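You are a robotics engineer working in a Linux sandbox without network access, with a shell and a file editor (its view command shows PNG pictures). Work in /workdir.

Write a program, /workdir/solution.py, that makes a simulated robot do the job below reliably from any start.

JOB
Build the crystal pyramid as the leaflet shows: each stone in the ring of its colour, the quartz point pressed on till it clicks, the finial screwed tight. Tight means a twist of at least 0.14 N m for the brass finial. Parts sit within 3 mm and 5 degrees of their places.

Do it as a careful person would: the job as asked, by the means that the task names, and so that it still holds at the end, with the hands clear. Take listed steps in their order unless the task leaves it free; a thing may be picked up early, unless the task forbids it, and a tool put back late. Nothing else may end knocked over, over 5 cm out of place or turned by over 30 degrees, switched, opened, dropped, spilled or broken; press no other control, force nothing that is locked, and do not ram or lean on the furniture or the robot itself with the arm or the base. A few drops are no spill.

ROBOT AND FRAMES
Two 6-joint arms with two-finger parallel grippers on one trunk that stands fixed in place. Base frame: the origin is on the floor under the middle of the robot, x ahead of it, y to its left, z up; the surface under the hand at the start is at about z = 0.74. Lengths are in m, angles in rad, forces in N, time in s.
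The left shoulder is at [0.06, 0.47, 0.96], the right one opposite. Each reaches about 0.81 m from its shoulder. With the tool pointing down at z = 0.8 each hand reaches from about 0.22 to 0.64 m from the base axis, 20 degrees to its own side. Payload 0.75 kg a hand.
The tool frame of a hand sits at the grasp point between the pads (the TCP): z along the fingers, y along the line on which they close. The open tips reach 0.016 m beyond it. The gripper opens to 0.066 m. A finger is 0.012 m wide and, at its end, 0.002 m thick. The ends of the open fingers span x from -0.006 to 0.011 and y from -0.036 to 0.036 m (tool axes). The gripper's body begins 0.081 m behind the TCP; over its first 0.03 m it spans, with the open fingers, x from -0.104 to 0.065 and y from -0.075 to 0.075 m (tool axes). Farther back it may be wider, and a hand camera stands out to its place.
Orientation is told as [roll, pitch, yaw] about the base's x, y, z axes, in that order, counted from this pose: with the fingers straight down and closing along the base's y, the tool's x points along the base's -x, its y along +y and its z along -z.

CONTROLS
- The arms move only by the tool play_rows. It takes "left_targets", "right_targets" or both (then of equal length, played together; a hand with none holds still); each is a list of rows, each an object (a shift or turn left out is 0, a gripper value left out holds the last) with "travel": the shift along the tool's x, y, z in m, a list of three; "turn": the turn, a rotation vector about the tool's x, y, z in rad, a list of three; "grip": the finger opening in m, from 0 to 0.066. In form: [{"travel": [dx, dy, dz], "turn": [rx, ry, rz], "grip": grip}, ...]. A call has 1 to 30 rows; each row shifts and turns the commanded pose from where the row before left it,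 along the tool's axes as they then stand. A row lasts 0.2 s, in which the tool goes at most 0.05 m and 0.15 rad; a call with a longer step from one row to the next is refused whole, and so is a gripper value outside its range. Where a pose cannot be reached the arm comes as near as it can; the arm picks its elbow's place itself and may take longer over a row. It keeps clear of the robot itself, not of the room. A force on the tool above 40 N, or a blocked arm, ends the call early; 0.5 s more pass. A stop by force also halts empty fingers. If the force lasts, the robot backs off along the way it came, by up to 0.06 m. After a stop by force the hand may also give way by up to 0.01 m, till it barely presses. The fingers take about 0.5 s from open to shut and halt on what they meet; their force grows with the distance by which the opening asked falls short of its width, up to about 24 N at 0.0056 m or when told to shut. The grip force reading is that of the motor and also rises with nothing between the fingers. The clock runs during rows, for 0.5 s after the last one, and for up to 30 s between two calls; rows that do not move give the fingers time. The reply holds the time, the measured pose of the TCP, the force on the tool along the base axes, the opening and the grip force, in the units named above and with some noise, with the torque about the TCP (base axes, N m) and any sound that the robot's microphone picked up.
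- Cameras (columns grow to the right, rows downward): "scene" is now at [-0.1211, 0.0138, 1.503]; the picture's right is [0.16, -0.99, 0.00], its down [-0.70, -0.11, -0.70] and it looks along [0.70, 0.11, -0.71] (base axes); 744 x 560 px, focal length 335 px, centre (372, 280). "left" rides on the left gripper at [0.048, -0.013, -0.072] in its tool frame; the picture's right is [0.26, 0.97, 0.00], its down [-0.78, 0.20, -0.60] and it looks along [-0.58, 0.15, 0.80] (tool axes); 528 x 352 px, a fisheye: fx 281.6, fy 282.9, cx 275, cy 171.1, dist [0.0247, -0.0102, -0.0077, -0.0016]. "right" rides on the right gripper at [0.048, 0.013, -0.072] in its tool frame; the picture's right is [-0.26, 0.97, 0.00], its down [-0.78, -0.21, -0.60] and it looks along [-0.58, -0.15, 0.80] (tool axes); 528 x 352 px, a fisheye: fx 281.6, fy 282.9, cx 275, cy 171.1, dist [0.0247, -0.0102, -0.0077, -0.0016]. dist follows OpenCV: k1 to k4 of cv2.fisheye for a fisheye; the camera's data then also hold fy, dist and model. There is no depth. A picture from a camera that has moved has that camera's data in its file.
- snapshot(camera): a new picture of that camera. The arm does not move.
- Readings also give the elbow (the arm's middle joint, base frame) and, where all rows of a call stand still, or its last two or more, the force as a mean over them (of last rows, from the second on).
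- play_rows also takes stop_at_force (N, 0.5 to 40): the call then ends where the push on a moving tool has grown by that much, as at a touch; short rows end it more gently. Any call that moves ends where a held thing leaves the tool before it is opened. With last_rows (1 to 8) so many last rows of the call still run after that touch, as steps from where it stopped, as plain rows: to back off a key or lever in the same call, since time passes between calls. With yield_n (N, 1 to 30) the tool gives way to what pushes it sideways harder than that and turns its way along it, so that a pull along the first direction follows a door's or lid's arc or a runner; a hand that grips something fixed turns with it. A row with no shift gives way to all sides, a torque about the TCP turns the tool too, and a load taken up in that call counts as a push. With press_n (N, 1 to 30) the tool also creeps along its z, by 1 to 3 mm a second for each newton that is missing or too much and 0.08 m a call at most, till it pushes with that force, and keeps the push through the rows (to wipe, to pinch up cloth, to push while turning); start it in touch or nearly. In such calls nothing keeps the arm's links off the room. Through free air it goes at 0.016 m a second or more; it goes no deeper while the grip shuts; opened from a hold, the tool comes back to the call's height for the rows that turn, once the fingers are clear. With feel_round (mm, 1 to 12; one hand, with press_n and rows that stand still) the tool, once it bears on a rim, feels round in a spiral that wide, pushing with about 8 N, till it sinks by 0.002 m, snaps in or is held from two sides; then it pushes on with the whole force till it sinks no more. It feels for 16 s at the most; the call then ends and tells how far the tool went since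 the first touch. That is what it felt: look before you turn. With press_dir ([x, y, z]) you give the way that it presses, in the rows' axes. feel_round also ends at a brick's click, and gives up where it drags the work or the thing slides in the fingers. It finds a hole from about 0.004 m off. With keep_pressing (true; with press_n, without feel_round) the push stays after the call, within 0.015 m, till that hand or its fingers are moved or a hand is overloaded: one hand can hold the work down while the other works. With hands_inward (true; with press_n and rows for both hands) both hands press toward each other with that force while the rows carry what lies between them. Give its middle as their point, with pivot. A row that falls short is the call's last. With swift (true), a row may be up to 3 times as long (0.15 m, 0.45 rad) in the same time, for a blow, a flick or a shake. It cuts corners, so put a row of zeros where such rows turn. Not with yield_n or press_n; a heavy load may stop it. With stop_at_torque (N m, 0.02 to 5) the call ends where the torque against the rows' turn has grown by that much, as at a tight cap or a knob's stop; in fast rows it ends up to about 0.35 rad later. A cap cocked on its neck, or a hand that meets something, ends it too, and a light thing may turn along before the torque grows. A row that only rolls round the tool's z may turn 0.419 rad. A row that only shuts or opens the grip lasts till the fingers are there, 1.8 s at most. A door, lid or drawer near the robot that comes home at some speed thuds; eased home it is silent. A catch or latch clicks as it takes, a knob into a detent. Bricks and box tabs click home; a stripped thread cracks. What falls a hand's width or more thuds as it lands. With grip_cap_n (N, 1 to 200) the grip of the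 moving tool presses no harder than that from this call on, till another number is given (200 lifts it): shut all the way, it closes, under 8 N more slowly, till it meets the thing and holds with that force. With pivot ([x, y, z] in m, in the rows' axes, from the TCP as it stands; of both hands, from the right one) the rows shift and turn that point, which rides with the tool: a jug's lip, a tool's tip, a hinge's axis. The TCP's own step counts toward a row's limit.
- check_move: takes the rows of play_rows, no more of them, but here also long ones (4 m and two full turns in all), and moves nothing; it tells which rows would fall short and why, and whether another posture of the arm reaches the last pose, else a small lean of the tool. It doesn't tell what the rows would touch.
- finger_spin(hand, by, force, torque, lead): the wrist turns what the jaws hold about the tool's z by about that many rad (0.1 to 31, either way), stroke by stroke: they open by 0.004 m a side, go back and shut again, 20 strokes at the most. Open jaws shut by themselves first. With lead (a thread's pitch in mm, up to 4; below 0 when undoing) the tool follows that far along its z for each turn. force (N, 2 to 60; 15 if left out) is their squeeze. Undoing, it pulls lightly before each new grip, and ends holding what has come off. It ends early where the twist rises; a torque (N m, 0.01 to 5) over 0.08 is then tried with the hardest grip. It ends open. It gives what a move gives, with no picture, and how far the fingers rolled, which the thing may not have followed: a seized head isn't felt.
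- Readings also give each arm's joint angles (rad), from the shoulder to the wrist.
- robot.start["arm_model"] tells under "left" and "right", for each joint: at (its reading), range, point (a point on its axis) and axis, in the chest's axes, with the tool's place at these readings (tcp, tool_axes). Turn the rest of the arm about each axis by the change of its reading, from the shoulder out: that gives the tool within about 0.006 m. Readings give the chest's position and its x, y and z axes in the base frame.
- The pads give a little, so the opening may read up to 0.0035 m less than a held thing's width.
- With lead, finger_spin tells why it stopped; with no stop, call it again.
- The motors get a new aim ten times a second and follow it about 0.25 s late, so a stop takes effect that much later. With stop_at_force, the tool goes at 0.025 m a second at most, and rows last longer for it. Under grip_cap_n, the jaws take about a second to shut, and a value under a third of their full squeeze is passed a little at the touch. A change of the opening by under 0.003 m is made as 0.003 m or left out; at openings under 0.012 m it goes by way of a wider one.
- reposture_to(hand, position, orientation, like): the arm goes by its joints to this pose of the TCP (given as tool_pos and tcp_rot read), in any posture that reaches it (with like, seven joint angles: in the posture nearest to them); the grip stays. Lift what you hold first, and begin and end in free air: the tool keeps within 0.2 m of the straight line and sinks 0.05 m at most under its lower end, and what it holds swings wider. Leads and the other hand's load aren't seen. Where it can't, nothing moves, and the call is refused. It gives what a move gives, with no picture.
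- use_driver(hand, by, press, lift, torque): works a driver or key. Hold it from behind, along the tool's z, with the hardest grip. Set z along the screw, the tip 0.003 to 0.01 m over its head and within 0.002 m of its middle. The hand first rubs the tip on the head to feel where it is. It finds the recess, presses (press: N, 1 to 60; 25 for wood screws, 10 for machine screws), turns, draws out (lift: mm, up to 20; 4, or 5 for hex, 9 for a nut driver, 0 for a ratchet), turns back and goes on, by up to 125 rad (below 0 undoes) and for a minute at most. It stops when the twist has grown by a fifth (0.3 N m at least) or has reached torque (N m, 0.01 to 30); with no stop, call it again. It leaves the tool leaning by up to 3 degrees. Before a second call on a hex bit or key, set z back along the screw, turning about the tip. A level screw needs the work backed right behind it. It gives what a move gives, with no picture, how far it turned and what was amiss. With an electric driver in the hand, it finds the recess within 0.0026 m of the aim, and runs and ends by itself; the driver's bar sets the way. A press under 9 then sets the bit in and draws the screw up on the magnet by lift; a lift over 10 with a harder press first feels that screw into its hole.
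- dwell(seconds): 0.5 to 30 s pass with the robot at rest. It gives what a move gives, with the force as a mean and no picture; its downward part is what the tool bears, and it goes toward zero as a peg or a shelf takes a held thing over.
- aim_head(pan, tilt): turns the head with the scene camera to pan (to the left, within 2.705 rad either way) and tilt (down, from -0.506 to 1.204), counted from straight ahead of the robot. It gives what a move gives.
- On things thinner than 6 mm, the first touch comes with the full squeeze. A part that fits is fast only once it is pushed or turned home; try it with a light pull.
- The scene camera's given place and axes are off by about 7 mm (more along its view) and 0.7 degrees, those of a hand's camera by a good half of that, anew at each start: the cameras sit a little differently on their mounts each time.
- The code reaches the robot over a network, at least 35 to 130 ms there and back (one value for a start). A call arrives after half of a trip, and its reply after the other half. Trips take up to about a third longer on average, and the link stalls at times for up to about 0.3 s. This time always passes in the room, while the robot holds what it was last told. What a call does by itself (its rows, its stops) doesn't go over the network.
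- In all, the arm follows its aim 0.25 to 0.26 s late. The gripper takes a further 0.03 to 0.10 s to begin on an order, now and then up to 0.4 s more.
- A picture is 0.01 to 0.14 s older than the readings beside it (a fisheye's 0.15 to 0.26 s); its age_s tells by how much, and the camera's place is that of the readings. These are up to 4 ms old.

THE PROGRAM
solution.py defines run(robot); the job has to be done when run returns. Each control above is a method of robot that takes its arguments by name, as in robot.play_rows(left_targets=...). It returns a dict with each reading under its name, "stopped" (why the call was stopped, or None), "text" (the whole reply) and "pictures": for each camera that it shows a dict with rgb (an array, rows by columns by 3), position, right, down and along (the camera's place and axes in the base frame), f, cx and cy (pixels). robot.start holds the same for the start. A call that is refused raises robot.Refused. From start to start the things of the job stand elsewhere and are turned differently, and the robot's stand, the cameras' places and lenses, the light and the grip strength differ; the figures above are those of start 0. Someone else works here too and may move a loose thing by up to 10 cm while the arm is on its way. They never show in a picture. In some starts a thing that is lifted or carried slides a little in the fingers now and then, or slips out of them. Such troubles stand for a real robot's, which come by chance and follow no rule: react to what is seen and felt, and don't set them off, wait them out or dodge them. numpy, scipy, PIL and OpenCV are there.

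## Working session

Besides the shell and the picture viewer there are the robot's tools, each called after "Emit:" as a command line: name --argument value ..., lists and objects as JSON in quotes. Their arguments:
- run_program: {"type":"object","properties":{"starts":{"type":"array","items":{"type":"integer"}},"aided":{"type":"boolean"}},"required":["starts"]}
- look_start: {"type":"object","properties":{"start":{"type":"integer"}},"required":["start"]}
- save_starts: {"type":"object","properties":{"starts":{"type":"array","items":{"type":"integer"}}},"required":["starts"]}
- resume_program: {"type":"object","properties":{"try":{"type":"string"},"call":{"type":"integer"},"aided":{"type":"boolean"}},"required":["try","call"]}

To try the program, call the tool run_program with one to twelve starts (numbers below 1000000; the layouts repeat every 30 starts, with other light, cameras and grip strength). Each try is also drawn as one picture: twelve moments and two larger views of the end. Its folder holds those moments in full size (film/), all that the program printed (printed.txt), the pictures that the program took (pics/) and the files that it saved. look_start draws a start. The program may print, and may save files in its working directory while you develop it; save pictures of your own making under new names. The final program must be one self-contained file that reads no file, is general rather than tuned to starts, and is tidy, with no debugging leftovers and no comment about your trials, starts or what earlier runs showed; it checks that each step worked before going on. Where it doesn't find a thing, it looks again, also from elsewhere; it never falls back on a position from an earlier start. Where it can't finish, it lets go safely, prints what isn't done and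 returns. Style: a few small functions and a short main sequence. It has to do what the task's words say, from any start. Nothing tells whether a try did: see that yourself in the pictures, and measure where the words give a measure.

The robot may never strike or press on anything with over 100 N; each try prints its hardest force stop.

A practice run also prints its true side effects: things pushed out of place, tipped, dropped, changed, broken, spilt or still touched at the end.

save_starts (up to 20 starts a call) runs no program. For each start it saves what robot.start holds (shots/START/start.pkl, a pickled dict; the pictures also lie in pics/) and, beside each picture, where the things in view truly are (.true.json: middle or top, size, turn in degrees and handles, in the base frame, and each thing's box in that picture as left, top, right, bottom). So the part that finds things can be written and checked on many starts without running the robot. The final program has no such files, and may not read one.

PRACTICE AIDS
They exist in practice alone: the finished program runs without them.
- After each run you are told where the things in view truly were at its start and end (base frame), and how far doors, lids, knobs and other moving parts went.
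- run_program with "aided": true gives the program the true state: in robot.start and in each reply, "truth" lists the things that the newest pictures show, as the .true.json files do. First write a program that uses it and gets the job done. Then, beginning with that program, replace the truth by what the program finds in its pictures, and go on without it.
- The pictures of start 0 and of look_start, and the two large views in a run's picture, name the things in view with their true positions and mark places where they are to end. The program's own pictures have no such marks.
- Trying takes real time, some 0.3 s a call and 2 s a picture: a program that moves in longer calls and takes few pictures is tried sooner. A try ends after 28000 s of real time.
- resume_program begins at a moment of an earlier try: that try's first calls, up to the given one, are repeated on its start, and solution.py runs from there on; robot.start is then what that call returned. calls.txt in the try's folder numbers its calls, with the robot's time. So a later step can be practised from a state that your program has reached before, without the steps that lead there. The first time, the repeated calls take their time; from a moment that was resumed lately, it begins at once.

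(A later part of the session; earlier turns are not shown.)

Emit:
run_program --starts '[124,127,139,141,142,143,145,146,147,149,154,157]'

```text
start 124: the program ran to its end; ended at 2126 s after 1059 calls; force stops 0; side effects: none; picture: runs/018_start124/film.png
truly, at the start (base frame, m): walnut plinth middle [0.5, -0.02, 0.753], turned -90.0 degrees; tall copper post middle [0.582, 0.315, 0.803], turned -90.0 degrees; tall copper post middle [0.582, 0.275, 0.803], turned -90.0 degrees; tall copper post middle [0.582, 0.235, 0.803], turned -90.0 degrees; tall copper post middle [0.582, 0.195, 0.803], turned -90.0 degrees; short copper post middle [0.538, 0.295, 0.778], turned -90.0 degrees; short copper post middle [0.538, 0.255, 0.778], turned -90.0 degrees; short copper post middle [0.538, 0.215, 0.778], turned -90.0 degrees; short copper post middle [0.538, 0.175, 0.778], turned -90.0 degrees; brass spindle middle [0.582, 0.155, 0.776], turned -90.0 degrees; black spiral disc middle [0.401, -0.172, 0.745], turned 85.0 degrees; copper coil middle [0.335, 0.119, 0.752], turned -7.0 degrees; purple stone middle [0.289, 0.123, 0.755], turned -107.0 degrees; green stone middle [0.481, 0.259, 0.755], turned 141.0 degrees; blue stone middle [0.362, 0.056, 0.755], turned -141.0 degrees; pink stone middle [0.585, 0.098, 0.755], turned 176.0 degrees
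truly, at the end (base frame, m): walnut plinth middle [0.377, 0.135, 0.753], turned -92.0 degrees; tall copper post middle [0.416, 0.094, 0.806], turned -56.0 degrees; tall copper post middle [0.337, 0.096, 0.806], turned -142.0 degrees; tall copper post middle [0.339, 0.176, 0.806], turned 132.0 degrees; tall copper post middle [0.418, 0.174, 0.806], turned 55.0 degrees; short copper post middle [0.448, 0.061, 0.781], turned -47.0 degrees; short copper post middle [0.304, 0.065, 0.781], turned 43.0 degrees; short copper post middle [0.307, 0.209, 0.781], turned -46.0 degrees; short copper post middle [0.451, 0.205, 0.781], turned -158.0 degrees; black spiral disc middle [0.377, 0.135, 0.771], turned -171.0 degrees; copper coil middle [0.377, 0.135, 0.788], turned -97.0 degrees; purple stone middle [0.318, 0.137, 0.772], turned -102.0 degrees; green stone middle [0.376, 0.075, 0.772], turned 64.0 degrees; blue stone middle [0.437, 0.134, 0.772], turned -110.0 degrees; pink stone middle [0.379, 0.196, 0.772], turned 115.0 degrees; copper tie frame middle [0.378, 0.135, 0.806], turned 178.0 degrees
Trouble: the purple stone has slipped out of the fingers.
Trouble: the purple stone sits askew in the fingers.
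Trouble: the green stone sits askew in the fingers.
Trouble: the plinth is not where it was.
The pyramid is built.

start 127: the program ran to its end; ended at 1928 s after 919 calls; force stops 0; side effects: none; picture: runs/018_start127/film.png
truly, at the start (base frame, m): walnut plinth middle [0.392, 0.057, 0.753], turned -92.0 degrees; tall copper post middle [0.482, 0.365, 0.803], turned -90.0 degrees; tall copper post middle [0.482, 0.325, 0.803], turned -90.0 degrees; tall copper post middle [0.482, 0.285, 0.803], turned -90.0 degrees; tall copper post middle [0.482, 0.245, 0.803], turned -90.0 degrees; short copper post middle [0.438, 0.345, 0.778], turned -90.0 degrees; short copper post middle [0.438, 0.305, 0.778], turned -90.0 degrees; short copper post middle [0.438, 0.265, 0.778], turned -90.0 degrees; short copper post middle [0.438, 0.225, 0.778], turned -90.0 degrees; brass spindle middle [0.482, 0.205, 0.776], turned -90.0 degrees; black spiral disc middle [0.215, 0.173, 0.745], turned 24.0 degrees; copper coil middle [0.396, 0.233, 0.752], turned -96.0 degrees; purple stone middle [0.552, 0.064, 0.755], turned 78.0 degrees; green stone middle [0.541, 0.244, 0.755], turned 164.0 degrees; blue stone middle [0.292, 0.266, 0.755], turned -77.0 degrees; pink stone middle [0.406, 0.464, 0.755], turned -128.0 degrees
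truly, at the end (base frame, m): walnut plinth middle [0.3, 0.112, 0.753], turned -90.0 degrees; tall copper post middle [0.34, 0.073, 0.806], turned 30.0 degrees; tall copper post middle [0.26, 0.072, 0.806], turned -148.0 degrees; tall copper post middle [0.26, 0.152, 0.806], turned 160.0 degrees; tall copper post middle [0.34, 0.152, 0.806], turned 45.0 degrees; short copper post middle [0.372, 0.041, 0.781], turned 94.0 degrees; short copper post middle [0.229, 0.04, 0.781], turned 16.0 degrees; short copper post middle [0.228, 0.184, 0.781], turned -15.0 degrees; short copper post middle [0.372, 0.185, 0.781], turned -135.0 degrees; black spiral disc middle [0.3, 0.112, 0.771], turned -109.0 degrees; copper coil middle [0.3, 0.112, 0.788], turned 100.0 degrees; purple stone middle [0.239, 0.112, 0.772], turned 71.0 degrees; green stone middle [0.3, 0.053, 0.772], turned -30.0 degrees; blue stone middle [0.359, 0.113, 0.772], turned -106.0 degrees; pink stone middle [0.3, 0.172, 0.772], turned -128.0 degrees; copper tie frame middle [0.502, 0.041, 0.746], turned 92.0 degrees
Trouble: the purple stone sits askew in the fingers.
Trouble: the tie frame has slipped out of the fingers.
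Trouble: the tie frame has moved.
Trouble: the tie frame has slipped out of the fingers.
Trouble: the tie frame has slipped out of the fingers.
Trouble: the tie frame has slipped out of the fingers.
Trouble: the tie frame has slipped out of the fingers.
Not done: tie frame, pyramid frame, finial.

start 139: the program ran to its end; ended at 2861 s after 1320 calls; force stops 0; side effects: none; picture: runs/018_start139/film.png
truly, at the start (base frame, m): walnut plinth middle [0.486, 0.03, 0.753], turned -102.0 degrees; tall copper post middle [0.532, 0.365, 0.803], turned -90.0 degrees; tall copper post middle [0.532, 0.325, 0.803], turned -90.0 degrees; tall copper post middle [0.532, 0.285, 0.803], turned -90.0 degrees; tall copper post middle [0.532, 0.245, 0.803], turned -90.0 degrees; short copper post middle [0.488, 0.345, 0.778], turned -90.0 degrees; short copper post middle [0.488, 0.305, 0.778], turned -90.0 degrees; short copper post middle [0.488, 0.265, 0.778], turned -90.0 degrees; short copper post middle [0.488, 0.225, 0.778], turned -90.0 degrees; brass spindle middle [0.532, 0.205, 0.776], turned -90.0 degrees; black spiral disc middle [0.395, -0.148, 0.745], turned -18.0 degrees; copper coil middle [0.357, -0.275, 0.752], turned 40.0 degrees; purple stone middle [0.429, 0.282, 0.755], turned -94.0 degrees; green stone middle [0.279, 0.232, 0.755], turned -25.0 degrees; blue stone middle [0.338, 0.101, 0.755], turned -87.0 degrees; pink stone middle [0.235, 0.295, 0.755], turned 153.0 degrees
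truly, at the end (base frame, m): walnut plinth middle [0.338, 0.106, 0.753], turned -88.0 degrees; tall copper post middle [0.377, 0.065, 0.807], turned 38.0 degrees; tall copper post middle [0.299, 0.064, 0.806], turned -116.0 degrees; tall copper post middle [0.296, 0.144, 0.806], turned 137.0 degrees; tall copper post middle [0.377, 0.147, 0.806], turned 53.0 degrees; short copper post middle [0.412, 0.036, 0.781], turned -59.0 degrees; short copper post middle [0.269, 0.031, 0.782], turned 47.0 degrees; short copper post middle [0.263, 0.175, 0.782], turned -42.0 degrees; short copper post middle [0.407, 0.18, 0.781], turned -133.0 degrees; black spiral disc middle [0.338, 0.105, 0.771], turned 62.0 degrees; copper coil middle [0.339, 0.105, 0.788], turned 176.0 degrees; purple stone middle [0.278, 0.104, 0.772], turned 94.0 degrees; green stone middle [0.34, 0.046, 0.772], turned -111.0 degrees; blue stone middle [0.397, 0.108, 0.773], turned 37.0 degrees; pink stone middle [0.336, 0.165, 0.772], turned -144.0 degrees; copper tie frame middle [0.338, 0.106, 0.806], turned -88.0 degrees
Trouble: the purple stone has slipped out of the fingers.
Trouble: the pyramid frame has slipped out of the fingers.
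Trouble: the quartz point is not in the fingers.
Trouble: the fingers do not get down to the quartz point.
Trouble: the fingers do not get down to the quartz point.
Trouble: the fingers do not get down to the quartz point.
Trouble: the tall post is not in the fingers.
Not done: tall post, green stone, pyramid frame, finial.

start 141: the program ran to its end; ended at 1659 s after 826 calls; force stops 0; side effects: none; picture: runs/018_start141/film.png
truly, at the start (base frame, m): walnut plinth middle [0.391, -0.065, 0.753], turned 12.0 degrees; tall copper post middle [0.532, 0.365, 0.803], turned -90.0 degrees; tall copper post middle [0.532, 0.325, 0.803], turned -90.0 degrees; tall copper post middle [0.532, 0.285, 0.803], turned -90.0 degrees; tall copper post middle [0.532, 0.245, 0.803], turned -90.0 degrees; short copper post middle [0.488, 0.345, 0.778], turned -90.0 degrees; short copper post middle [0.488, 0.305, 0.778], turned -90.0 degrees; short copper post middle [0.488, 0.265, 0.778], turned -90.0 degrees; short copper post middle [0.488, 0.225, 0.778], turned -90.0 degrees; brass spindle middle [0.532, 0.205, 0.776], turned -90.0 degrees; black spiral disc middle [0.346, 0.176, 0.745], turned 99.0 degrees; copper coil middle [0.555, -0.019, 0.752], turned -106.0 degrees; purple stone middle [0.583, 0.296, 0.755], turned 82.0 degrees; green stone middle [0.336, 0.24, 0.755], turned 159.0 degrees; blue stone middle [0.579, 0.111, 0.755], turned 167.0 degrees; pink stone middle [0.608, 0.248, 0.755], turned -98.0 degrees
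truly, at the end (base frame, m): walnut plinth middle [0.334, 0.109, 0.753], turned -1.0 degrees; tall copper post middle [0.374, 0.148, 0.806], turned 99.0 degrees; tall copper post middle [0.374, 0.068, 0.806], turned -11.0 degrees; tall copper post middle [0.294, 0.069, 0.806], turned -126.0 degrees; tall copper post middle [0.294, 0.149, 0.806], turned 124.0 degrees; short copper post middle [0.406, 0.18, 0.781], turned 32.0 degrees; short copper post middle [0.405, 0.036, 0.781], turned 150.0 degrees; short copper post middle [0.261, 0.038, 0.781], turned 44.0 degrees; short copper post middle [0.263, 0.182, 0.781], turned -44.0 degrees; black spiral disc middle [0.334, 0.108, 0.771], turned 24.0 degrees; copper coil middle [0.334, 0.108, 0.788], turned -89.0 degrees; purple stone middle [0.333, 0.049, 0.772], turned 81.0 degrees; green stone middle [0.394, 0.108, 0.772], turned 159.0 degrees; blue stone middle [0.334, 0.168, 0.772], turned 121.0 degrees; pink stone middle [0.274, 0.109, 0.772], turned 54.0 degrees; copper tie frame middle [0.334, 0.109, 0.806], turned 179.0 degrees
Trouble: the coil has moved.
The pyramid is built.

start 142: the program ran to its end; ended at 1614 s after 839 calls; force stops 0; side effects: none; picture: runs/018_start142/film.png
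truly, at the start (base frame, m): walnut plinth middle [0.386, 0.011, 0.753], turned -92.0 degrees; tall copper post middle [0.482, 0.365, 0.803], turned -90.0 degrees; tall copper post middle [0.482, 0.325, 0.803], turned -90.0 degrees; tall copper post middle [0.482, 0.285, 0.803], turned -90.0 degrees; tall copper post middle [0.482, 0.245, 0.803], turned -90.0 degrees; short copper post middle [0.438, 0.345, 0.778], turned -90.0 degrees; short copper post middle [0.438, 0.305, 0.778], turned -90.0 degrees; short copper post middle [0.438, 0.265, 0.778], turned -90.0 degrees; short copper post middle [0.438, 0.225, 0.778], turned -90.0 degrees; brass spindle middle [0.482, 0.205, 0.776], turned -90.0 degrees; black spiral disc middle [0.218, 0.148, 0.745], turned 43.0 degrees; copper coil middle [0.363, 0.213, 0.752], turned 36.0 degrees; purple stone middle [0.26, 0.276, 0.755], turned 126.0 degrees; green stone middle [0.541, 0.201, 0.755], turned 169.0 degrees; blue stone middle [0.54, 0.131, 0.755], turned -10.0 degrees; pink stone middle [0.547, 0.061, 0.755], turned -23.0 degrees
truly, at the end (base frame, m): walnut plinth middle [0.345, 0.063, 0.753], turned -89.0 degrees; tall copper post middle [0.386, 0.024, 0.806], turned -2.0 degrees; tall copper post middle [0.306, 0.022, 0.806], turned -132.0 degrees; tall copper post middle [0.304, 0.102, 0.806], turned 129.0 degrees; tall copper post middle [0.384, 0.104, 0.806], turned 41.0 degrees; short copper post middle [0.418, -0.008, 0.781], turned 136.0 degrees; short copper post middle [0.274, -0.01, 0.781], turned 46.0 degrees; short copper post middle [0.272, 0.134, 0.781], turned -44.0 degrees; short copper post middle [0.416, 0.136, 0.781], turned -135.0 degrees; black spiral disc middle [0.345, 0.063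, 0.771], turned -167.0 degrees; copper coil middle [0.345, 0.063, 0.788], turned -112.0 degrees; purple stone middle [0.285, 0.062, 0.772], turned -129.0 degrees; green stone middle [0.345, 0.003, 0.772], turned 154.0 degrees; blue stone middle [0.405, 0.064, 0.772], turned -142.0 degrees; pink stone middle [0.344, 0.122, 0.772], turned -70.0 degrees; copper tie frame middle [0.345, 0.062, 0.806], turned -179.0 degrees
Trouble: the quartz point is not where it was.
The pyramid is built.

start 143: the program ran to its end; ended at 2112 s after 1028 calls; force stops 1, the hardest at 42 N; side effects: none; picture: runs/018_start143/film.png
truly, at the start (base frame, m): walnut plinth middle [0.473, 0.026, 0.753], turned -83.0 degrees; tall copper post middle [0.532, 0.365, 0.803], turned -90.0 degrees; tall copper post middle [0.532, 0.325, 0.803], turned -90.0 degrees; tall copper post middle [0.532, 0.285, 0.803], turned -90.0 degrees; tall copper post middle [0.532, 0.245, 0.803], turned -90.0 degrees; short copper post middle [0.488, 0.345, 0.778], turned -90.0 degrees; short copper post middle [0.488, 0.305, 0.778], turned -90.0 degrees; short copper post middle [0.488, 0.265, 0.778], turned -90.0 degrees; short copper post middle [0.488, 0.225, 0.778], turned -90.0 degrees; brass spindle middle [0.532, 0.205, 0.776], turned -90.0 degrees; black spiral disc middle [0.265, 0.098, 0.745], turned -141.0 degrees; copper coil middle [0.339, 0.062, 0.752], turned 94.0 degrees; purple stone middle [0.382, 0.315, 0.755], turned 57.0 degrees; green stone middle [0.432, 0.174, 0.755], turned 160.0 degrees; blue stone middle [0.607, 0.126, 0.755], turned -78.0 degrees; pink stone middle [0.368, 0.246, 0.755], turned -20.0 degrees
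truly, at the end (base frame, m): walnut plinth middle [0.344, 0.167, 0.753], turned -83.0 degrees; tall copper post middle [0.389, 0.132, 0.806], turned 38.0 degrees; tall copper post middle [0.309, 0.122, 0.806], turned -143.0 degrees; tall copper post middle [0.299, 0.201, 0.806], turned 141.0 degrees; tall copper post middle [0.378, 0.211, 0.806], turned 44.0 degrees; short copper post middle [0.424, 0.104, 0.781], turned -127.0 degrees; short copper post middle [0.281, 0.086, 0.781], turned 53.0 degrees; short copper post middle [0.263, 0.229, 0.781], turned -49.0 degrees; short copper post middle [0.406, 0.247, 0.781], turned -126.0 degrees; black spiral disc middle [0.344, 0.167, 0.771], turned 0.0 degrees; copper coil middle [0.344, 0.166, 0.788], turned 147.0 degrees; purple stone middle [0.284, 0.16, 0.772], turned -178.0 degrees; green stone middle [0.351, 0.108, 0.772], turned 33.0 degrees; blue stone middle [0.403, 0.175, 0.772], turned 138.0 degrees; pink stone middle [0.337, 0.226, 0.772], turned 8.0 degrees; copper tie frame middle [0.344, 0.167, 0.806], turned -173.0 degrees
Trouble: the green stone has moved.
Trouble: the quartz point is not to be seen.
Trouble: the plinth is not where it was.
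The pyramid is built.

start 145: the program ran to its end; ended at 1713 s after 871 calls; force stops 0; side effects: none; picture: runs/018_start145/film.png
truly, at the start (base frame, m): walnut plinth middle [0.41, 0.039, 0.753], turned -4.0 degrees; tall copper post middle [0.532, 0.365, 0.803], turned -90.0 degrees; tall copper post middle [0.532, 0.325, 0.803], turned -90.0 degrees; tall copper post middle [0.532, 0.285, 0.803], turned -90.0 degrees; tall copper post middle [0.532, 0.245, 0.803], turned -90.0 degrees; short copper post middle [0.488, 0.345, 0.778], turned -90.0 degrees; short copper post middle [0.488, 0.305, 0.778], turned -90.0 degrees; short copper post middle [0.488, 0.265, 0.778], turned -90.0 degrees; short copper post middle [0.488, 0.225, 0.778], turned -90.0 degrees; brass spindle middle [0.532, 0.205, 0.776], turned -90.0 degrees; black spiral disc middle [0.333, 0.243, 0.745], turned -91.0 degrees; copper coil middle [0.409, -0.103, 0.752], turned -159.0 degrees; purple stone middle [0.437, 0.173, 0.755], turned -122.0 degrees; green stone middle [0.399, 0.295, 0.755], turned 125.0 degrees; blue stone middle [0.359, 0.362, 0.755], turned 171.0 degrees; pink stone middle [0.22, -0.082, 0.755], turned 150.0 degrees
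truly, at the end (base frame, m): walnut plinth middle [0.341, 0.11, 0.753], turned 2.0 degrees; tall copper post middle [0.379, 0.151, 0.806], turned 102.0 degrees; tall copper post middle [0.382, 0.071, 0.806], turned -12.0 degrees; tall copper post middle [0.303, 0.068, 0.806], turned -123.0 degrees; tall copper post middle [0.3, 0.148, 0.806], turned 126.0 degrees; short copper post middle [0.411, 0.184, 0.781], turned -73.0 degrees; short copper post middle [0.415, 0.04, 0.781], turned 153.0 degrees; short copper post middle [0.271, 0.036, 0.781], turned 47.0 degrees; short copper post middle [0.267, 0.18, 0.781], turned -43.0 degrees; black spiral disc middle [0.341, 0.11, 0.771], turned 45.0 degrees; purple stone middle [0.343, 0.049, 0.772], turned 17.0 degrees; green stone middle [0.401, 0.111, 0.772], turned -112.0 degrees; blue stone middle [0.339, 0.169, 0.772], turned -171.0 degrees; pink stone middle [0.281, 0.108, 0.772], turned 152.0 degrees; copper tie frame middle [0.341, 0.109, 0.806], turned 92.0 degrees; pointed copper roof middle [0.341, 0.11, 0.888], turned 2.0 degrees
Trouble: the pink stone sits askew in the fingers.
The pyramid is built.

start 146: the program ran to its end; ended at 1627 s after 841 calls; force stops 0; side effects: none; picture: runs/018_start146/film.png
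truly, at the start (base frame, m): walnut plinth middle [0.498, 0.09, 0.753], turned -80.0 degrees; tall copper post middle [0.582, 0.415, 0.803], turned -90.0 degrees; tall copper post middle [0.582, 0.375, 0.803], turned -90.0 degrees; tall copper post middle [0.582, 0.335, 0.803], turned -90.0 degrees; tall copper post middle [0.582, 0.295, 0.803], turned -90.0 degrees; short copper post middle [0.538, 0.395, 0.778], turned -90.0 degrees; short copper post middle [0.538, 0.355, 0.778], turned -90.0 degrees; short copper post middle [0.538, 0.315, 0.778], turned -90.0 degrees; short copper post middle [0.538, 0.275, 0.778], turned -90.0 degrees; brass spindle middle [0.582, 0.255, 0.776], turned -90.0 degrees; black spiral disc middle [0.441, 0.321, 0.745], turned -173.0 degrees; copper coil middle [0.412, -0.33, 0.752], turned -114.0 degrees; purple stone middle [0.374, 0.253, 0.755], turned -87.0 degrees; green stone middle [0.608, -0.05, 0.755], turned -77.0 degrees; blue stone middle [0.645, 0.231, 0.755], turned -116.0 degrees; pink stone middle [0.352, 0.069, 0.755], turned -178.0 degrees
truly, at the end (base frame, m): walnut plinth middle [0.402, 0.132, 0.753], turned -85.0 degrees; tall copper post middle [0.446, 0.096, 0.806], turned -141.0 degrees; tall copper post middle [0.366, 0.089, 0.806], turned -103.0 degrees; tall copper post middle [0.358, 0.168, 0.806], turned 132.0 degrees; tall copper post middle [0.438, 0.176, 0.806], turned 83.0 degrees; short copper post middle [0.48, 0.067, 0.781], turned -56.0 degrees; short copper post middle [0.337, 0.054, 0.781], turned 51.0 degrees; short copper post middle [0.324, 0.197, 0.781], turned -40.0 degrees; short copper post middle [0.468, 0.21, 0.781], turned -130.0 degrees; black spiral disc middle [0.402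, 0.132, 0.771], turned -156.0 degrees; copper coil middle [0.402, 0.132, 0.788], turned -140.0 degrees; purple stone middle [0.343, 0.126, 0.772], turned 20.0 degrees; green stone middle [0.408, 0.072, 0.772], turned -26.0 degrees; blue stone middle [0.461, 0.138, 0.772], turned 84.0 degrees; pink stone middle [0.397, 0.191, 0.772], turned 7.0 degrees; copper tie frame middle [0.402, 0.132, 0.806], turned -85.0 degrees
Trouble: the tie frame has moved.
The pyramid is built.

start 147: the program ran to its end; ended at 2159 s after 1110 calls; force stops 0; side effects: none; picture: runs/018_start147/film.png
truly, at the start (base frame, m): walnut plinth middle [0.454, 0.005, 0.753], turned -3.0 degrees; tall copper post middle [0.582, 0.315, 0.803], turned -90.0 degrees; tall copper post middle [0.582, 0.275, 0.803], turned -90.0 degrees; tall copper post middle [0.582, 0.235, 0.803], turned -90.0 degrees; tall copper post middle [0.582, 0.195, 0.803], turned -90.0 degrees; short copper post middle [0.538, 0.295, 0.778], turned -90.0 degrees; short copper post middle [0.538, 0.255, 0.778], turned -90.0 degrees; short copper post middle [0.538, 0.215, 0.778], turned -90.0 degrees; short copper post middle [0.538, 0.175, 0.778], turned -90.0 degrees; brass spindle middle [0.582, 0.155, 0.776], turned -90.0 degrees; black spiral disc middle [0.382, -0.181, 0.745], turned 111.0 degrees; copper coil middle [0.469, 0.242, 0.752], turned -19.0 degrees; purple stone middle [0.413, 0.193, 0.755], turned 102.0 degrees; green stone middle [0.585, 0.016, 0.755], turned 144.0 degrees; blue stone middle [0.564, 0.434, 0.755], turned -56.0 degrees; pink stone middle [0.627, 0.1, 0.755], turned 61.0 degrees
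truly, at the end (base frame, m): walnut plinth middle [0.377, 0.175, 0.753], turned -3.0 degrees; tall copper post middle [0.419, 0.213, 0.806], turned 97.0 degrees; tall copper post middle [0.415, 0.133, 0.806], turned -18.0 degrees; tall copper post middle [0.335, 0.137, 0.807], turned -143.0 degrees; tall copper post middle [0.339, 0.217, 0.806], turned 138.0 degrees; short copper post middle [0.453, 0.243, 0.781], turned -82.0 degrees; short copper post middle [0.445, 0.099, 0.781], turned 165.0 degrees; short copper post middle [0.301, 0.107, 0.781], turned 44.0 degrees; short copper post middle [0.309, 0.251, 0.781], turned -45.0 degrees; black spiral disc middle [0.378, 0.175, 0.771], turned 19.0 degrees; copper coil middle [0.377, 0.175, 0.788], turned 112.0 degrees; purple stone middle [0.374, 0.115, 0.772], turned 70.0 degrees; green stone middle [0.437, 0.171, 0.772], turned -168.0 degrees; blue stone middle [0.381, 0.235, 0.772], turned -89.0 degrees; pink stone middle [0.318, 0.178, 0.772], turned -168.0 degrees; copper tie frame middle [0.377, 0.175, 0.806], turned -3.0 degrees
Trouble: the pink stone sits askew in the fingers.
Trouble: the green stone has slipped out of the fingers.
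Trouble: the pyramid frame has slipped out of the fingers.
Trouble: the pyramid frame has slipped out of the fingers.
The pyramid is built.

start 149: the program ran to its end; ended at 2123 s after 1033 calls; force stops 0; side effects: none; picture: runs/018_start149/film.png
truly, at the start (base frame, m): walnut plinth middle [0.573, 0.108, 0.753], turned -134.0 degrees; tall copper post middle [0.632, 0.465, 0.803], turned -90.0 degrees; tall copper post middle [0.632, 0.425, 0.803], turned -90.0 degrees; tall copper post middle [0.632, 0.385, 0.803], turned -90.0 degrees; tall copper post middle [0.632, 0.345, 0.803], turned -90.0 degrees; short copper post middle [0.588, 0.445, 0.778], turned -90.0 degrees; short copper post middle [0.588, 0.405, 0.778], turned -90.0 degrees; short copper post middle [0.588, 0.365, 0.778], turned -90.0 degrees; short copper post middle [0.588, 0.325, 0.778], turned -90.0 degrees; brass spindle middle [0.632, 0.305, 0.776], turned -90.0 degrees; black spiral disc middle [0.392, 0.319, 0.745], turned 57.0 degrees; copper coil middle [0.583, -0.146, 0.752], turned -51.0 degrees; purple stone middle [0.348, 0.232, 0.755], turned -54.0 degrees; green stone middle [0.492, 0.367, 0.755], turned 132.0 degrees; blue stone middle [0.471, 0.287, 0.755], turned 113.0 degrees; pink stone middle [0.532, 0.539, 0.755], turned 117.0 degrees
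truly, at the end (base frame, m): walnut plinth middle [0.441, 0.14, 0.753], turned -99.0 degrees; tall copper post middle [0.475, 0.094, 0.806], turned 156.0 degrees; tall copper post middle [0.396, 0.106, 0.806], turned -87.0 degrees; tall copper post middle [0.407, 0.185, 0.806], turned 160.0 degrees; tall copper post middle [0.487, 0.173, 0.806], turned 92.0 degrees; short copper post middle [0.359, 0.079, 0.781], turned -114.0 degrees; short copper post middle [0.381, 0.222, 0.781], turned -53.0 degrees; black spiral disc middle [0.442, 0.14, 0.771], turned -9.0 degrees; copper coil middle [0.442, 0.14, 0.788], turned 45.0 degrees; purple stone middle [0.382, 0.149, 0.772], turned -48.0 degrees; green stone middle [0.432, 0.081, 0.772], turned -121.0 degrees; blue stone middle [0.5, 0.131, 0.772], turned 94.0 degrees; pink stone middle [0.451, 0.199, 0.772], turned 79.0 degrees; copper tie frame middle [0.441, 0.139, 0.806], turned 81.0 degrees; pointed copper roof middle [0.441, 0.14, 0.888], turned 81.0 degrees; quartz point middle [0.441, 0.14, 0.825], turned 28.0 degrees
Trouble: the quartz point is not where it was.
Trouble: the tie frame has slipped out of the fingers.
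Trouble: the plinth is not where it was.
Trouble: the tie frame has slipped out of the fingers.
The pyramid is built.

start 154: the program ran to its end; ended at 2175 s after 1097 calls; force stops 0; side effects: none; picture: runs/018_start154/film.png
truly, at the start (base frame, m): walnut plinth middle [0.5, -0.02, 0.753], turned -90.0 degrees; tall copper post middle [0.582, 0.315, 0.803], turned -90.0 degrees; tall copper post middle [0.582, 0.275, 0.803], turned -90.0 degrees; tall copper post middle [0.582, 0.235, 0.803], turned -90.0 degrees; tall copper post middle [0.582, 0.195, 0.803], turned -90.0 degrees; short copper post middle [0.538, 0.295, 0.778], turned -90.0 degrees; short copper post middle [0.538, 0.255, 0.778], turned -90.0 degrees; short copper post middle [0.538, 0.215, 0.778], turned -90.0 degrees; short copper post middle [0.538, 0.175, 0.778], turned -90.0 degrees; brass spindle middle [0.582, 0.155, 0.776], turned -90.0 degrees; black spiral disc middle [0.401, -0.172, 0.745], turned 85.0 degrees; copper coil middle [0.335, 0.119, 0.752], turned -7.0 degrees; purple stone middle [0.289, 0.123, 0.755], turned -107.0 degrees; green stone middle [0.481, 0.259, 0.755], turned 141.0 degrees; blue stone middle [0.362, 0.056, 0.755], turned -141.0 degrees; pink stone middle [0.585, 0.098, 0.755], turned 176.0 degrees
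truly, at the end (base frame, m): walnut plinth middle [0.378, 0.135, 0.753], turned -91.0 degrees; tall copper post middle [0.418, 0.095, 0.806], turned -57.0 degrees; tall copper post middle [0.338, 0.096, 0.806], turned -147.0 degrees; tall copper post middle [0.339, 0.176, 0.806], turned 146.0 degrees; tall copper post middle [0.419, 0.175, 0.806], turned 33.0 degrees; short copper post middle [0.449, 0.062, 0.781], turned -14.0 degrees; short copper post middle [0.305, 0.064, 0.781], turned 54.0 degrees; short copper post middle [0.307, 0.208, 0.781], turned -47.0 degrees; black spiral disc middle [0.378, 0.135, 0.771], turned 24.0 degrees; copper coil middle [0.378, 0.135, 0.788], turned 78.0 degrees; purple stone middle [0.319, 0.136, 0.772], turned -16.0 degrees; green stone middle [0.378, 0.075, 0.772], turned -69.0 degrees; blue stone middle [0.438, 0.135, 0.772], turned -111.0 degrees; pink stone middle [0.379, 0.195, 0.772], turned 104.0 degrees; copper tie frame middle [0.378, 0.135, 0.806], turned 179.0 degrees; pointed copper roof middle [0.378, 0.135, 0.888], turned 179.0 degrees
Trouble: the place of the quartz point is out of reach.
Trouble: the pink stone has slipped out of the fingers.
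Trouble: the green stone has moved.
Trouble: the finial has slipped out of the fingers.
The pyramid is built.

start 157: the program ran to its end; ended at 1771 s after 868 calls; force stops 0; side effects: none; picture: runs/018_start157/film.png
truly, at the start (base frame, m): walnut plinth middle [0.392, 0.057, 0.753], turned -92.0 degrees; tall copper post middle [0.482, 0.365, 0.803], turned -90.0 degrees; tall copper post middle [0.482, 0.325, 0.803], turned -90.0 degrees; tall copper post middle [0.482, 0.285, 0.803], turned -90.0 degrees; tall copper post middle [0.482, 0.245, 0.803], turned -90.0 degrees; short copper post middle [0.438, 0.345, 0.778], turned -90.0 degrees; short copper post middle [0.438, 0.305, 0.778], turned -90.0 degrees; short copper post middle [0.438, 0.265, 0.778], turned -90.0 degrees; short copper post middle [0.438, 0.225, 0.778], turned -90.0 degrees; brass spindle middle [0.482, 0.205, 0.776], turned -90.0 degrees; black spiral disc middle [0.215, 0.173, 0.745], turned 24.0 degrees; copper coil middle [0.396, 0.233, 0.752], turned -96.0 degrees; purple stone middle [0.552, 0.064, 0.755], turned 78.0 degrees; green stone middle [0.541, 0.244, 0.755], turned 164.0 degrees; blue stone middle [0.292, 0.266, 0.755], turned -77.0 degrees; pink stone middle [0.406, 0.464, 0.755], turned -128.0 degrees
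truly, at the end (base frame, m): walnut plinth middle [0.348, 0.071, 0.753], turned -88.0 degrees; tall copper post middle [0.39, 0.033, 0.806], turned 2.0 degrees; tall copper post middle [0.31, 0.029, 0.806], turned -136.0 degrees; tall copper post middle [0.306, 0.109, 0.806], turned 128.0 degrees; tall copper post middle [0.386, 0.113, 0.806], turned 38.0 degrees; short copper post middle [0.423, 0.003, 0.781], turned 138.0 degrees; short copper post middle [0.279, -0.004, 0.781], turned 48.0 degrees; short copper post middle [0.273, 0.14, 0.781], turned -39.0 degrees; short copper post middle [0.417, 0.146, 0.781], turned -124.0 degrees; black spiral disc middle [0.348, 0.071, 0.771], turned 164.0 degrees; copper coil middle [0.348, 0.071, 0.788], turned -109.0 degrees; purple stone middle [0.287, 0.069, 0.772], turned 111.0 degrees; green stone middle [0.35, 0.012, 0.772], turned -28.0 degrees; blue stone middle [0.408, 0.074, 0.772], turned 18.0 degrees; pink stone middle [0.345, 0.131, 0.772], turned 46.0 degrees; copper tie frame middle [0.348, 0.071, 0.806], turned 92.0 degrees
Trouble: the pink stone has moved.
Trouble: the pyramid frame is not in the fingers.
The pyramid is built.
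```

```bash
cd /workdir && ls src && wc -l src/*.py solution.py
```

```text
a_poses.py
b_shapes.py
c_kit.py
d_vision.py
e_survey.py
f_arm.py
g_calib.py
h_bench.py
i_plan.py
j_moves.py
k_job.py
    89 src/a_poses.py
   163 src/b_shapes.py
   107 src/c_kit.py
   192 src/d_vision.py
    68 src/e_survey.py
   195 src/f_arm.py
    76 src/g_calib.py
   191 src/h_bench.py
   166 src/i_plan.py
   308 src/j_moves.py
   194 src/k_job.py
  1865 solution.py
  3614 total
```

```bash
cd /workdir && cat src/k_job.py
```

```text
# ---------------------------------------------------------------------------------------------- the job

def calibrate(bench, arms, count):
    """Shows the plinth to each hand's camera from several sides, and works out the arms' errors. Gives the pictures."""
    taken = []
    for arm in arms:
        views = most_unlike(arm, clear_views(bench, arm, carry(bench.plinth.pose, CENTRE * MM), (0.915, 0.98)), count)
        pictures = [look_from(bench, arm, view) for view in views]
        if arm.mat is None:
            arm.mount = arm.lens = find_mount(arm, pictures)
            arm.mat = mat_colour(pictures)
            for picture in pictures:
                picture.mount = arm.mount
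                picture.classify(arm.mat)
        taken += [(arm, picture) for picture in pictures]
    bench.plinth_poses.append(bench.plinth.pose)
    unused = list(taken)
    for _ in range(3):
        for arm, picture in list(unused):
            picture.pose = arm.pose_at(picture.joints) @ arm.lens
            pose, quality, information = find_plinth(picture, bench.plinth.pose, bench.things(bench.plinth))
            if quality > 0.65:
                bench.sightings.append((arm, picture.joints, len(bench.plinth_poses) - 1, inv(picture.pose) @ pose, information))
                unused.remove((arm, picture))
        bench.put(bench.plinth, solve_offsets(bench.arms, bench.sightings, bench.plinth_poses)[-1])
    for arm, picture in taken:
        picture.pose = arm.pose_at(picture.joints) @ arm.lens
    return [picture for _, picture in taken]


def get_bearings(bench):
    """Calibrates the arms and the head on the plinth, and finds everything on the table."""
    plinth, rack = bench.plinth, bench.rack
    for arm in bench.arms:
        arm.reposture(arm.joints_for(arm.rest_pose()))
    bench.robot.aim_head(pan=0.05, tilt=0.9)
    head = bench.head_picture()
    rough = bench.search(plinth, [head], plinth.stances)[0][1]
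    bench.put(plinth, rough)
    bench.map_table([head])
    pictures = calibrate(bench, bench.arms[::-1], 7)
    bench.head_error = plinth.pose @ inv(fit([head], PLINTH, rough, [0.01] * 5 + [0.02], radii=(3, 2, 2))[0]) @ bench.head_error
    pictures += look_around(bench)
    rack.pose = upright(bench.search(rack, pictures, rack.stances, shape=FULL_RACK)[0][1])
    for part, slot in zip([part for part in bench.parts if part.shape in RACKED], RACK_SLOTS):
        part.pose = rack.pose @ frame(np.array(slot) * MM)
    for part in sorted(bench.parts, key=lambda part: (part.order > 4, part.shape in (DISC, QUARTZ))):
        if part.pose is None:
            evidence, pose = bench.search(part, pictures, part.stances)[0]
            part.pose = upright(pose) if evidence > 0.15 else None
    bench.map_table(pictures)


def inspect(bench, parts):
    """Looks at the plinth from several sides, and checks how some parts sit on it. Gives the pictures."""
    pictures = look_at(bench, bench.plinth, 3)
    if not pictures:
        raise Trouble('there is no clear view of the plinth')
    bench.spot(bench.plinth, pictures)
    for part in parts:
        bench.check_seat(part, pictures)
    return pictures


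def look_for(bench, part, pictures):
    """Searches everywhere for a part that has gone, standing or lying, and looks closely at the likeliest places."""
    if part.shunned:
        inspect(bench, [part])
    if part.pose is not None:
        return
    stances = part.stances + part.lying(np.linspace(0, 2 * np.pi, 48, endpoint=False))
    guesses = bench.search(part, pictures, stances) + bench.search(part, pictures, stances, level=0.026)
    guesses += [bench.weigh(part, pictures, part.last_rest)] if part.last_rest is not None else []
    for _, guess in best_first(guesses)[:4]:
        part.pose = guess
        close, middle = look_at(bench, part, 2) or pictures, carry(guess, np.array([0, 0, part.height / 2]))
        starts = [guess] if guess[2, 2] > 0.7 else [guess, yawed(np.pi, middle) @ frame(-middle) @ guess]
        evidence, pose = best_first(bench.weigh(part, close, start, loose=True) for start in starts)[0]
        if evidence > 0.35:
            part.pose = rested(part, pose)
            return
    part.pose = None


def take_stock(bench):
    """Looks the table over, and finds again whatever is no longer where it was."""
    pictures = look_around(bench)
    bench.spot(bench.plinth, pictures)
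    pictures += inspect(bench, bench.exposed())
    for part in bench.loose():
        evidence, pose = bench.weigh(part, pictures, part.pose)
        part.last_rest, part.pose = part.pose, part.pose if evidence > 0.25 and norm(pose[:3, 3] - part.pose[:3, 3]) < 0.008 else None
    for part in bench.parts:
        if part.pose is None:
            look_for(bench, part, pictures)


def draw_plinth_near(bench):
    """Clears a way and slides the plinth to where the left arm reaches all over it."""
    arm, plinth = bench.arms[0], bench.plinth
    planner = Planner(bench, plinth, TOLL)
    plan = planner.sliding(arm) if norm(plinth.pose[:2, 3] - bench.berth) > 0.03 else NO_PLAN
    if plan.arm and norm(plan.goal[-1][:2, 3] - plinth.pose[:2, 3]) > 0.02:
        route = plan.goal
        clear_way(planner, plan, route[3:])
        pick(bench, arm, plinth, plan.grasp)
        arm.steer([step for before, after in zip(route, route[1:]) for step in between(before @ inv(arm.hold), after @ inv(arm.hold), 0.008)])
        bench.put(plinth, plinth.pose)
        let_go(bench, arm)
        calibrate(bench, [arm], 6)
    bench.berth = plinth.pose[:2, 3]


def bring(bench, part):
    """Gets a part within reach, and seats it. Gives the arm that holds it and the arm that watches it."""
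    draw_plinth_near(bench)
    ideal = Planner(bench, part).seating(ideal=True)
    for patience in (4.5, 6, 8, 50):
        plan = Planner(bench, part).seating()
        if plan.cost < ideal.cost + patience:
            lift(bench, plan, part)
            return plan.arm, insert(bench, plan.arm, plan.goal)
        ferry(bench, part)
    raise Trouble(f'the {part.name} cannot be brought to its place')


def straighten(bench, part):
    """Takes hold of a seated part again, and sets it straight. Gives the arm that holds it and the arm that watches it."""
    _, arm, grasp, _ = Planner(bench, part).seating()
    if arm is None:
        raise Trouble(f'the {part.name} cannot be gripped again')
    pick(bench, arm, part, grasp)
    home = bench.plinth.pose @ part.seat @ inv(arm.hold)
    arm.steer(between(arm.pose, raised(home, arm.pose[2, 3] - home[2, 3]), 0.0015))
    return arm, arm


def fit_part(bench, part):
    """Seats a part, makes it fast, and checks how it sits. What is left of a lean after two more tries is put up with."""
    for tries in range(3):
        if part.pose is None:
            raise Trouble(f'the {part.name} is not to be seen')
        arm, watcher = straighten(bench, part) if part.seated else bring(bench, part)
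        part.fast = part.fast or (click_home(arm) if part.shape is QUARTZ else screw_tight(bench, arm))
        let_go(bench, arm)
        picture = watcher.picture()
        bench.spot_plinth(picture)
        bench.check_seat(part, [picture])
        if part.fitted or (tries == 2 and part.seated and part.fast):
            part.fitted = True
            return
    raise Trouble(f'the {part.name} does not sit right')


def fit_parts(bench, count):
    """Sees to it that the first so many parts are fitted, in the leaflet's order."""
    for part in bench.parts[:count]:
        if not part.fitted:
            fit_part(bench, part)


def persist(bench, step, *details):
    """Does a step; after a trouble it frees the hands, takes stock and tries again."""
    for attempt in range(6):
        try:
            if attempt and bench.rack.pose is not None:
                for arm in bench.arms:
                    put_aside(bench, arm)
                take_stock(bench)
            return step(bench, *details)
        except (Trouble, bench.robot.Refused) as trouble:
            print(f'Trouble: {trouble}.')
    raise Trouble('too many tries have failed')


def build(bench):
    """Fits one part after the other; before the frames go on and at the end, the work is looked over and mended."""
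    for count in range(1, len(bench.parts) + 1):
        persist(bench, fit_parts, count)
        if count == len(bench.parts) or bench.parts[count].shape is TIE:
            persist(bench, inspect, bench.exposed())
            persist(bench, fit_parts, count)


def run(robot):
    bench = Bench(robot)
    with contextlib.suppress(Trouble):
        persist(bench, get_bearings)
        build(bench)
    for step, arm in itertools.product((put_aside, park), bench.arms):
        with contextlib.suppress(Trouble, robot.Refused):
            step(bench, arm)
    amiss = [part.name for part in bench.parts if not part.fitted]
    print(f'Not done: {", ".join(amiss)}.' if amiss else 'The pyramid is built.')
```

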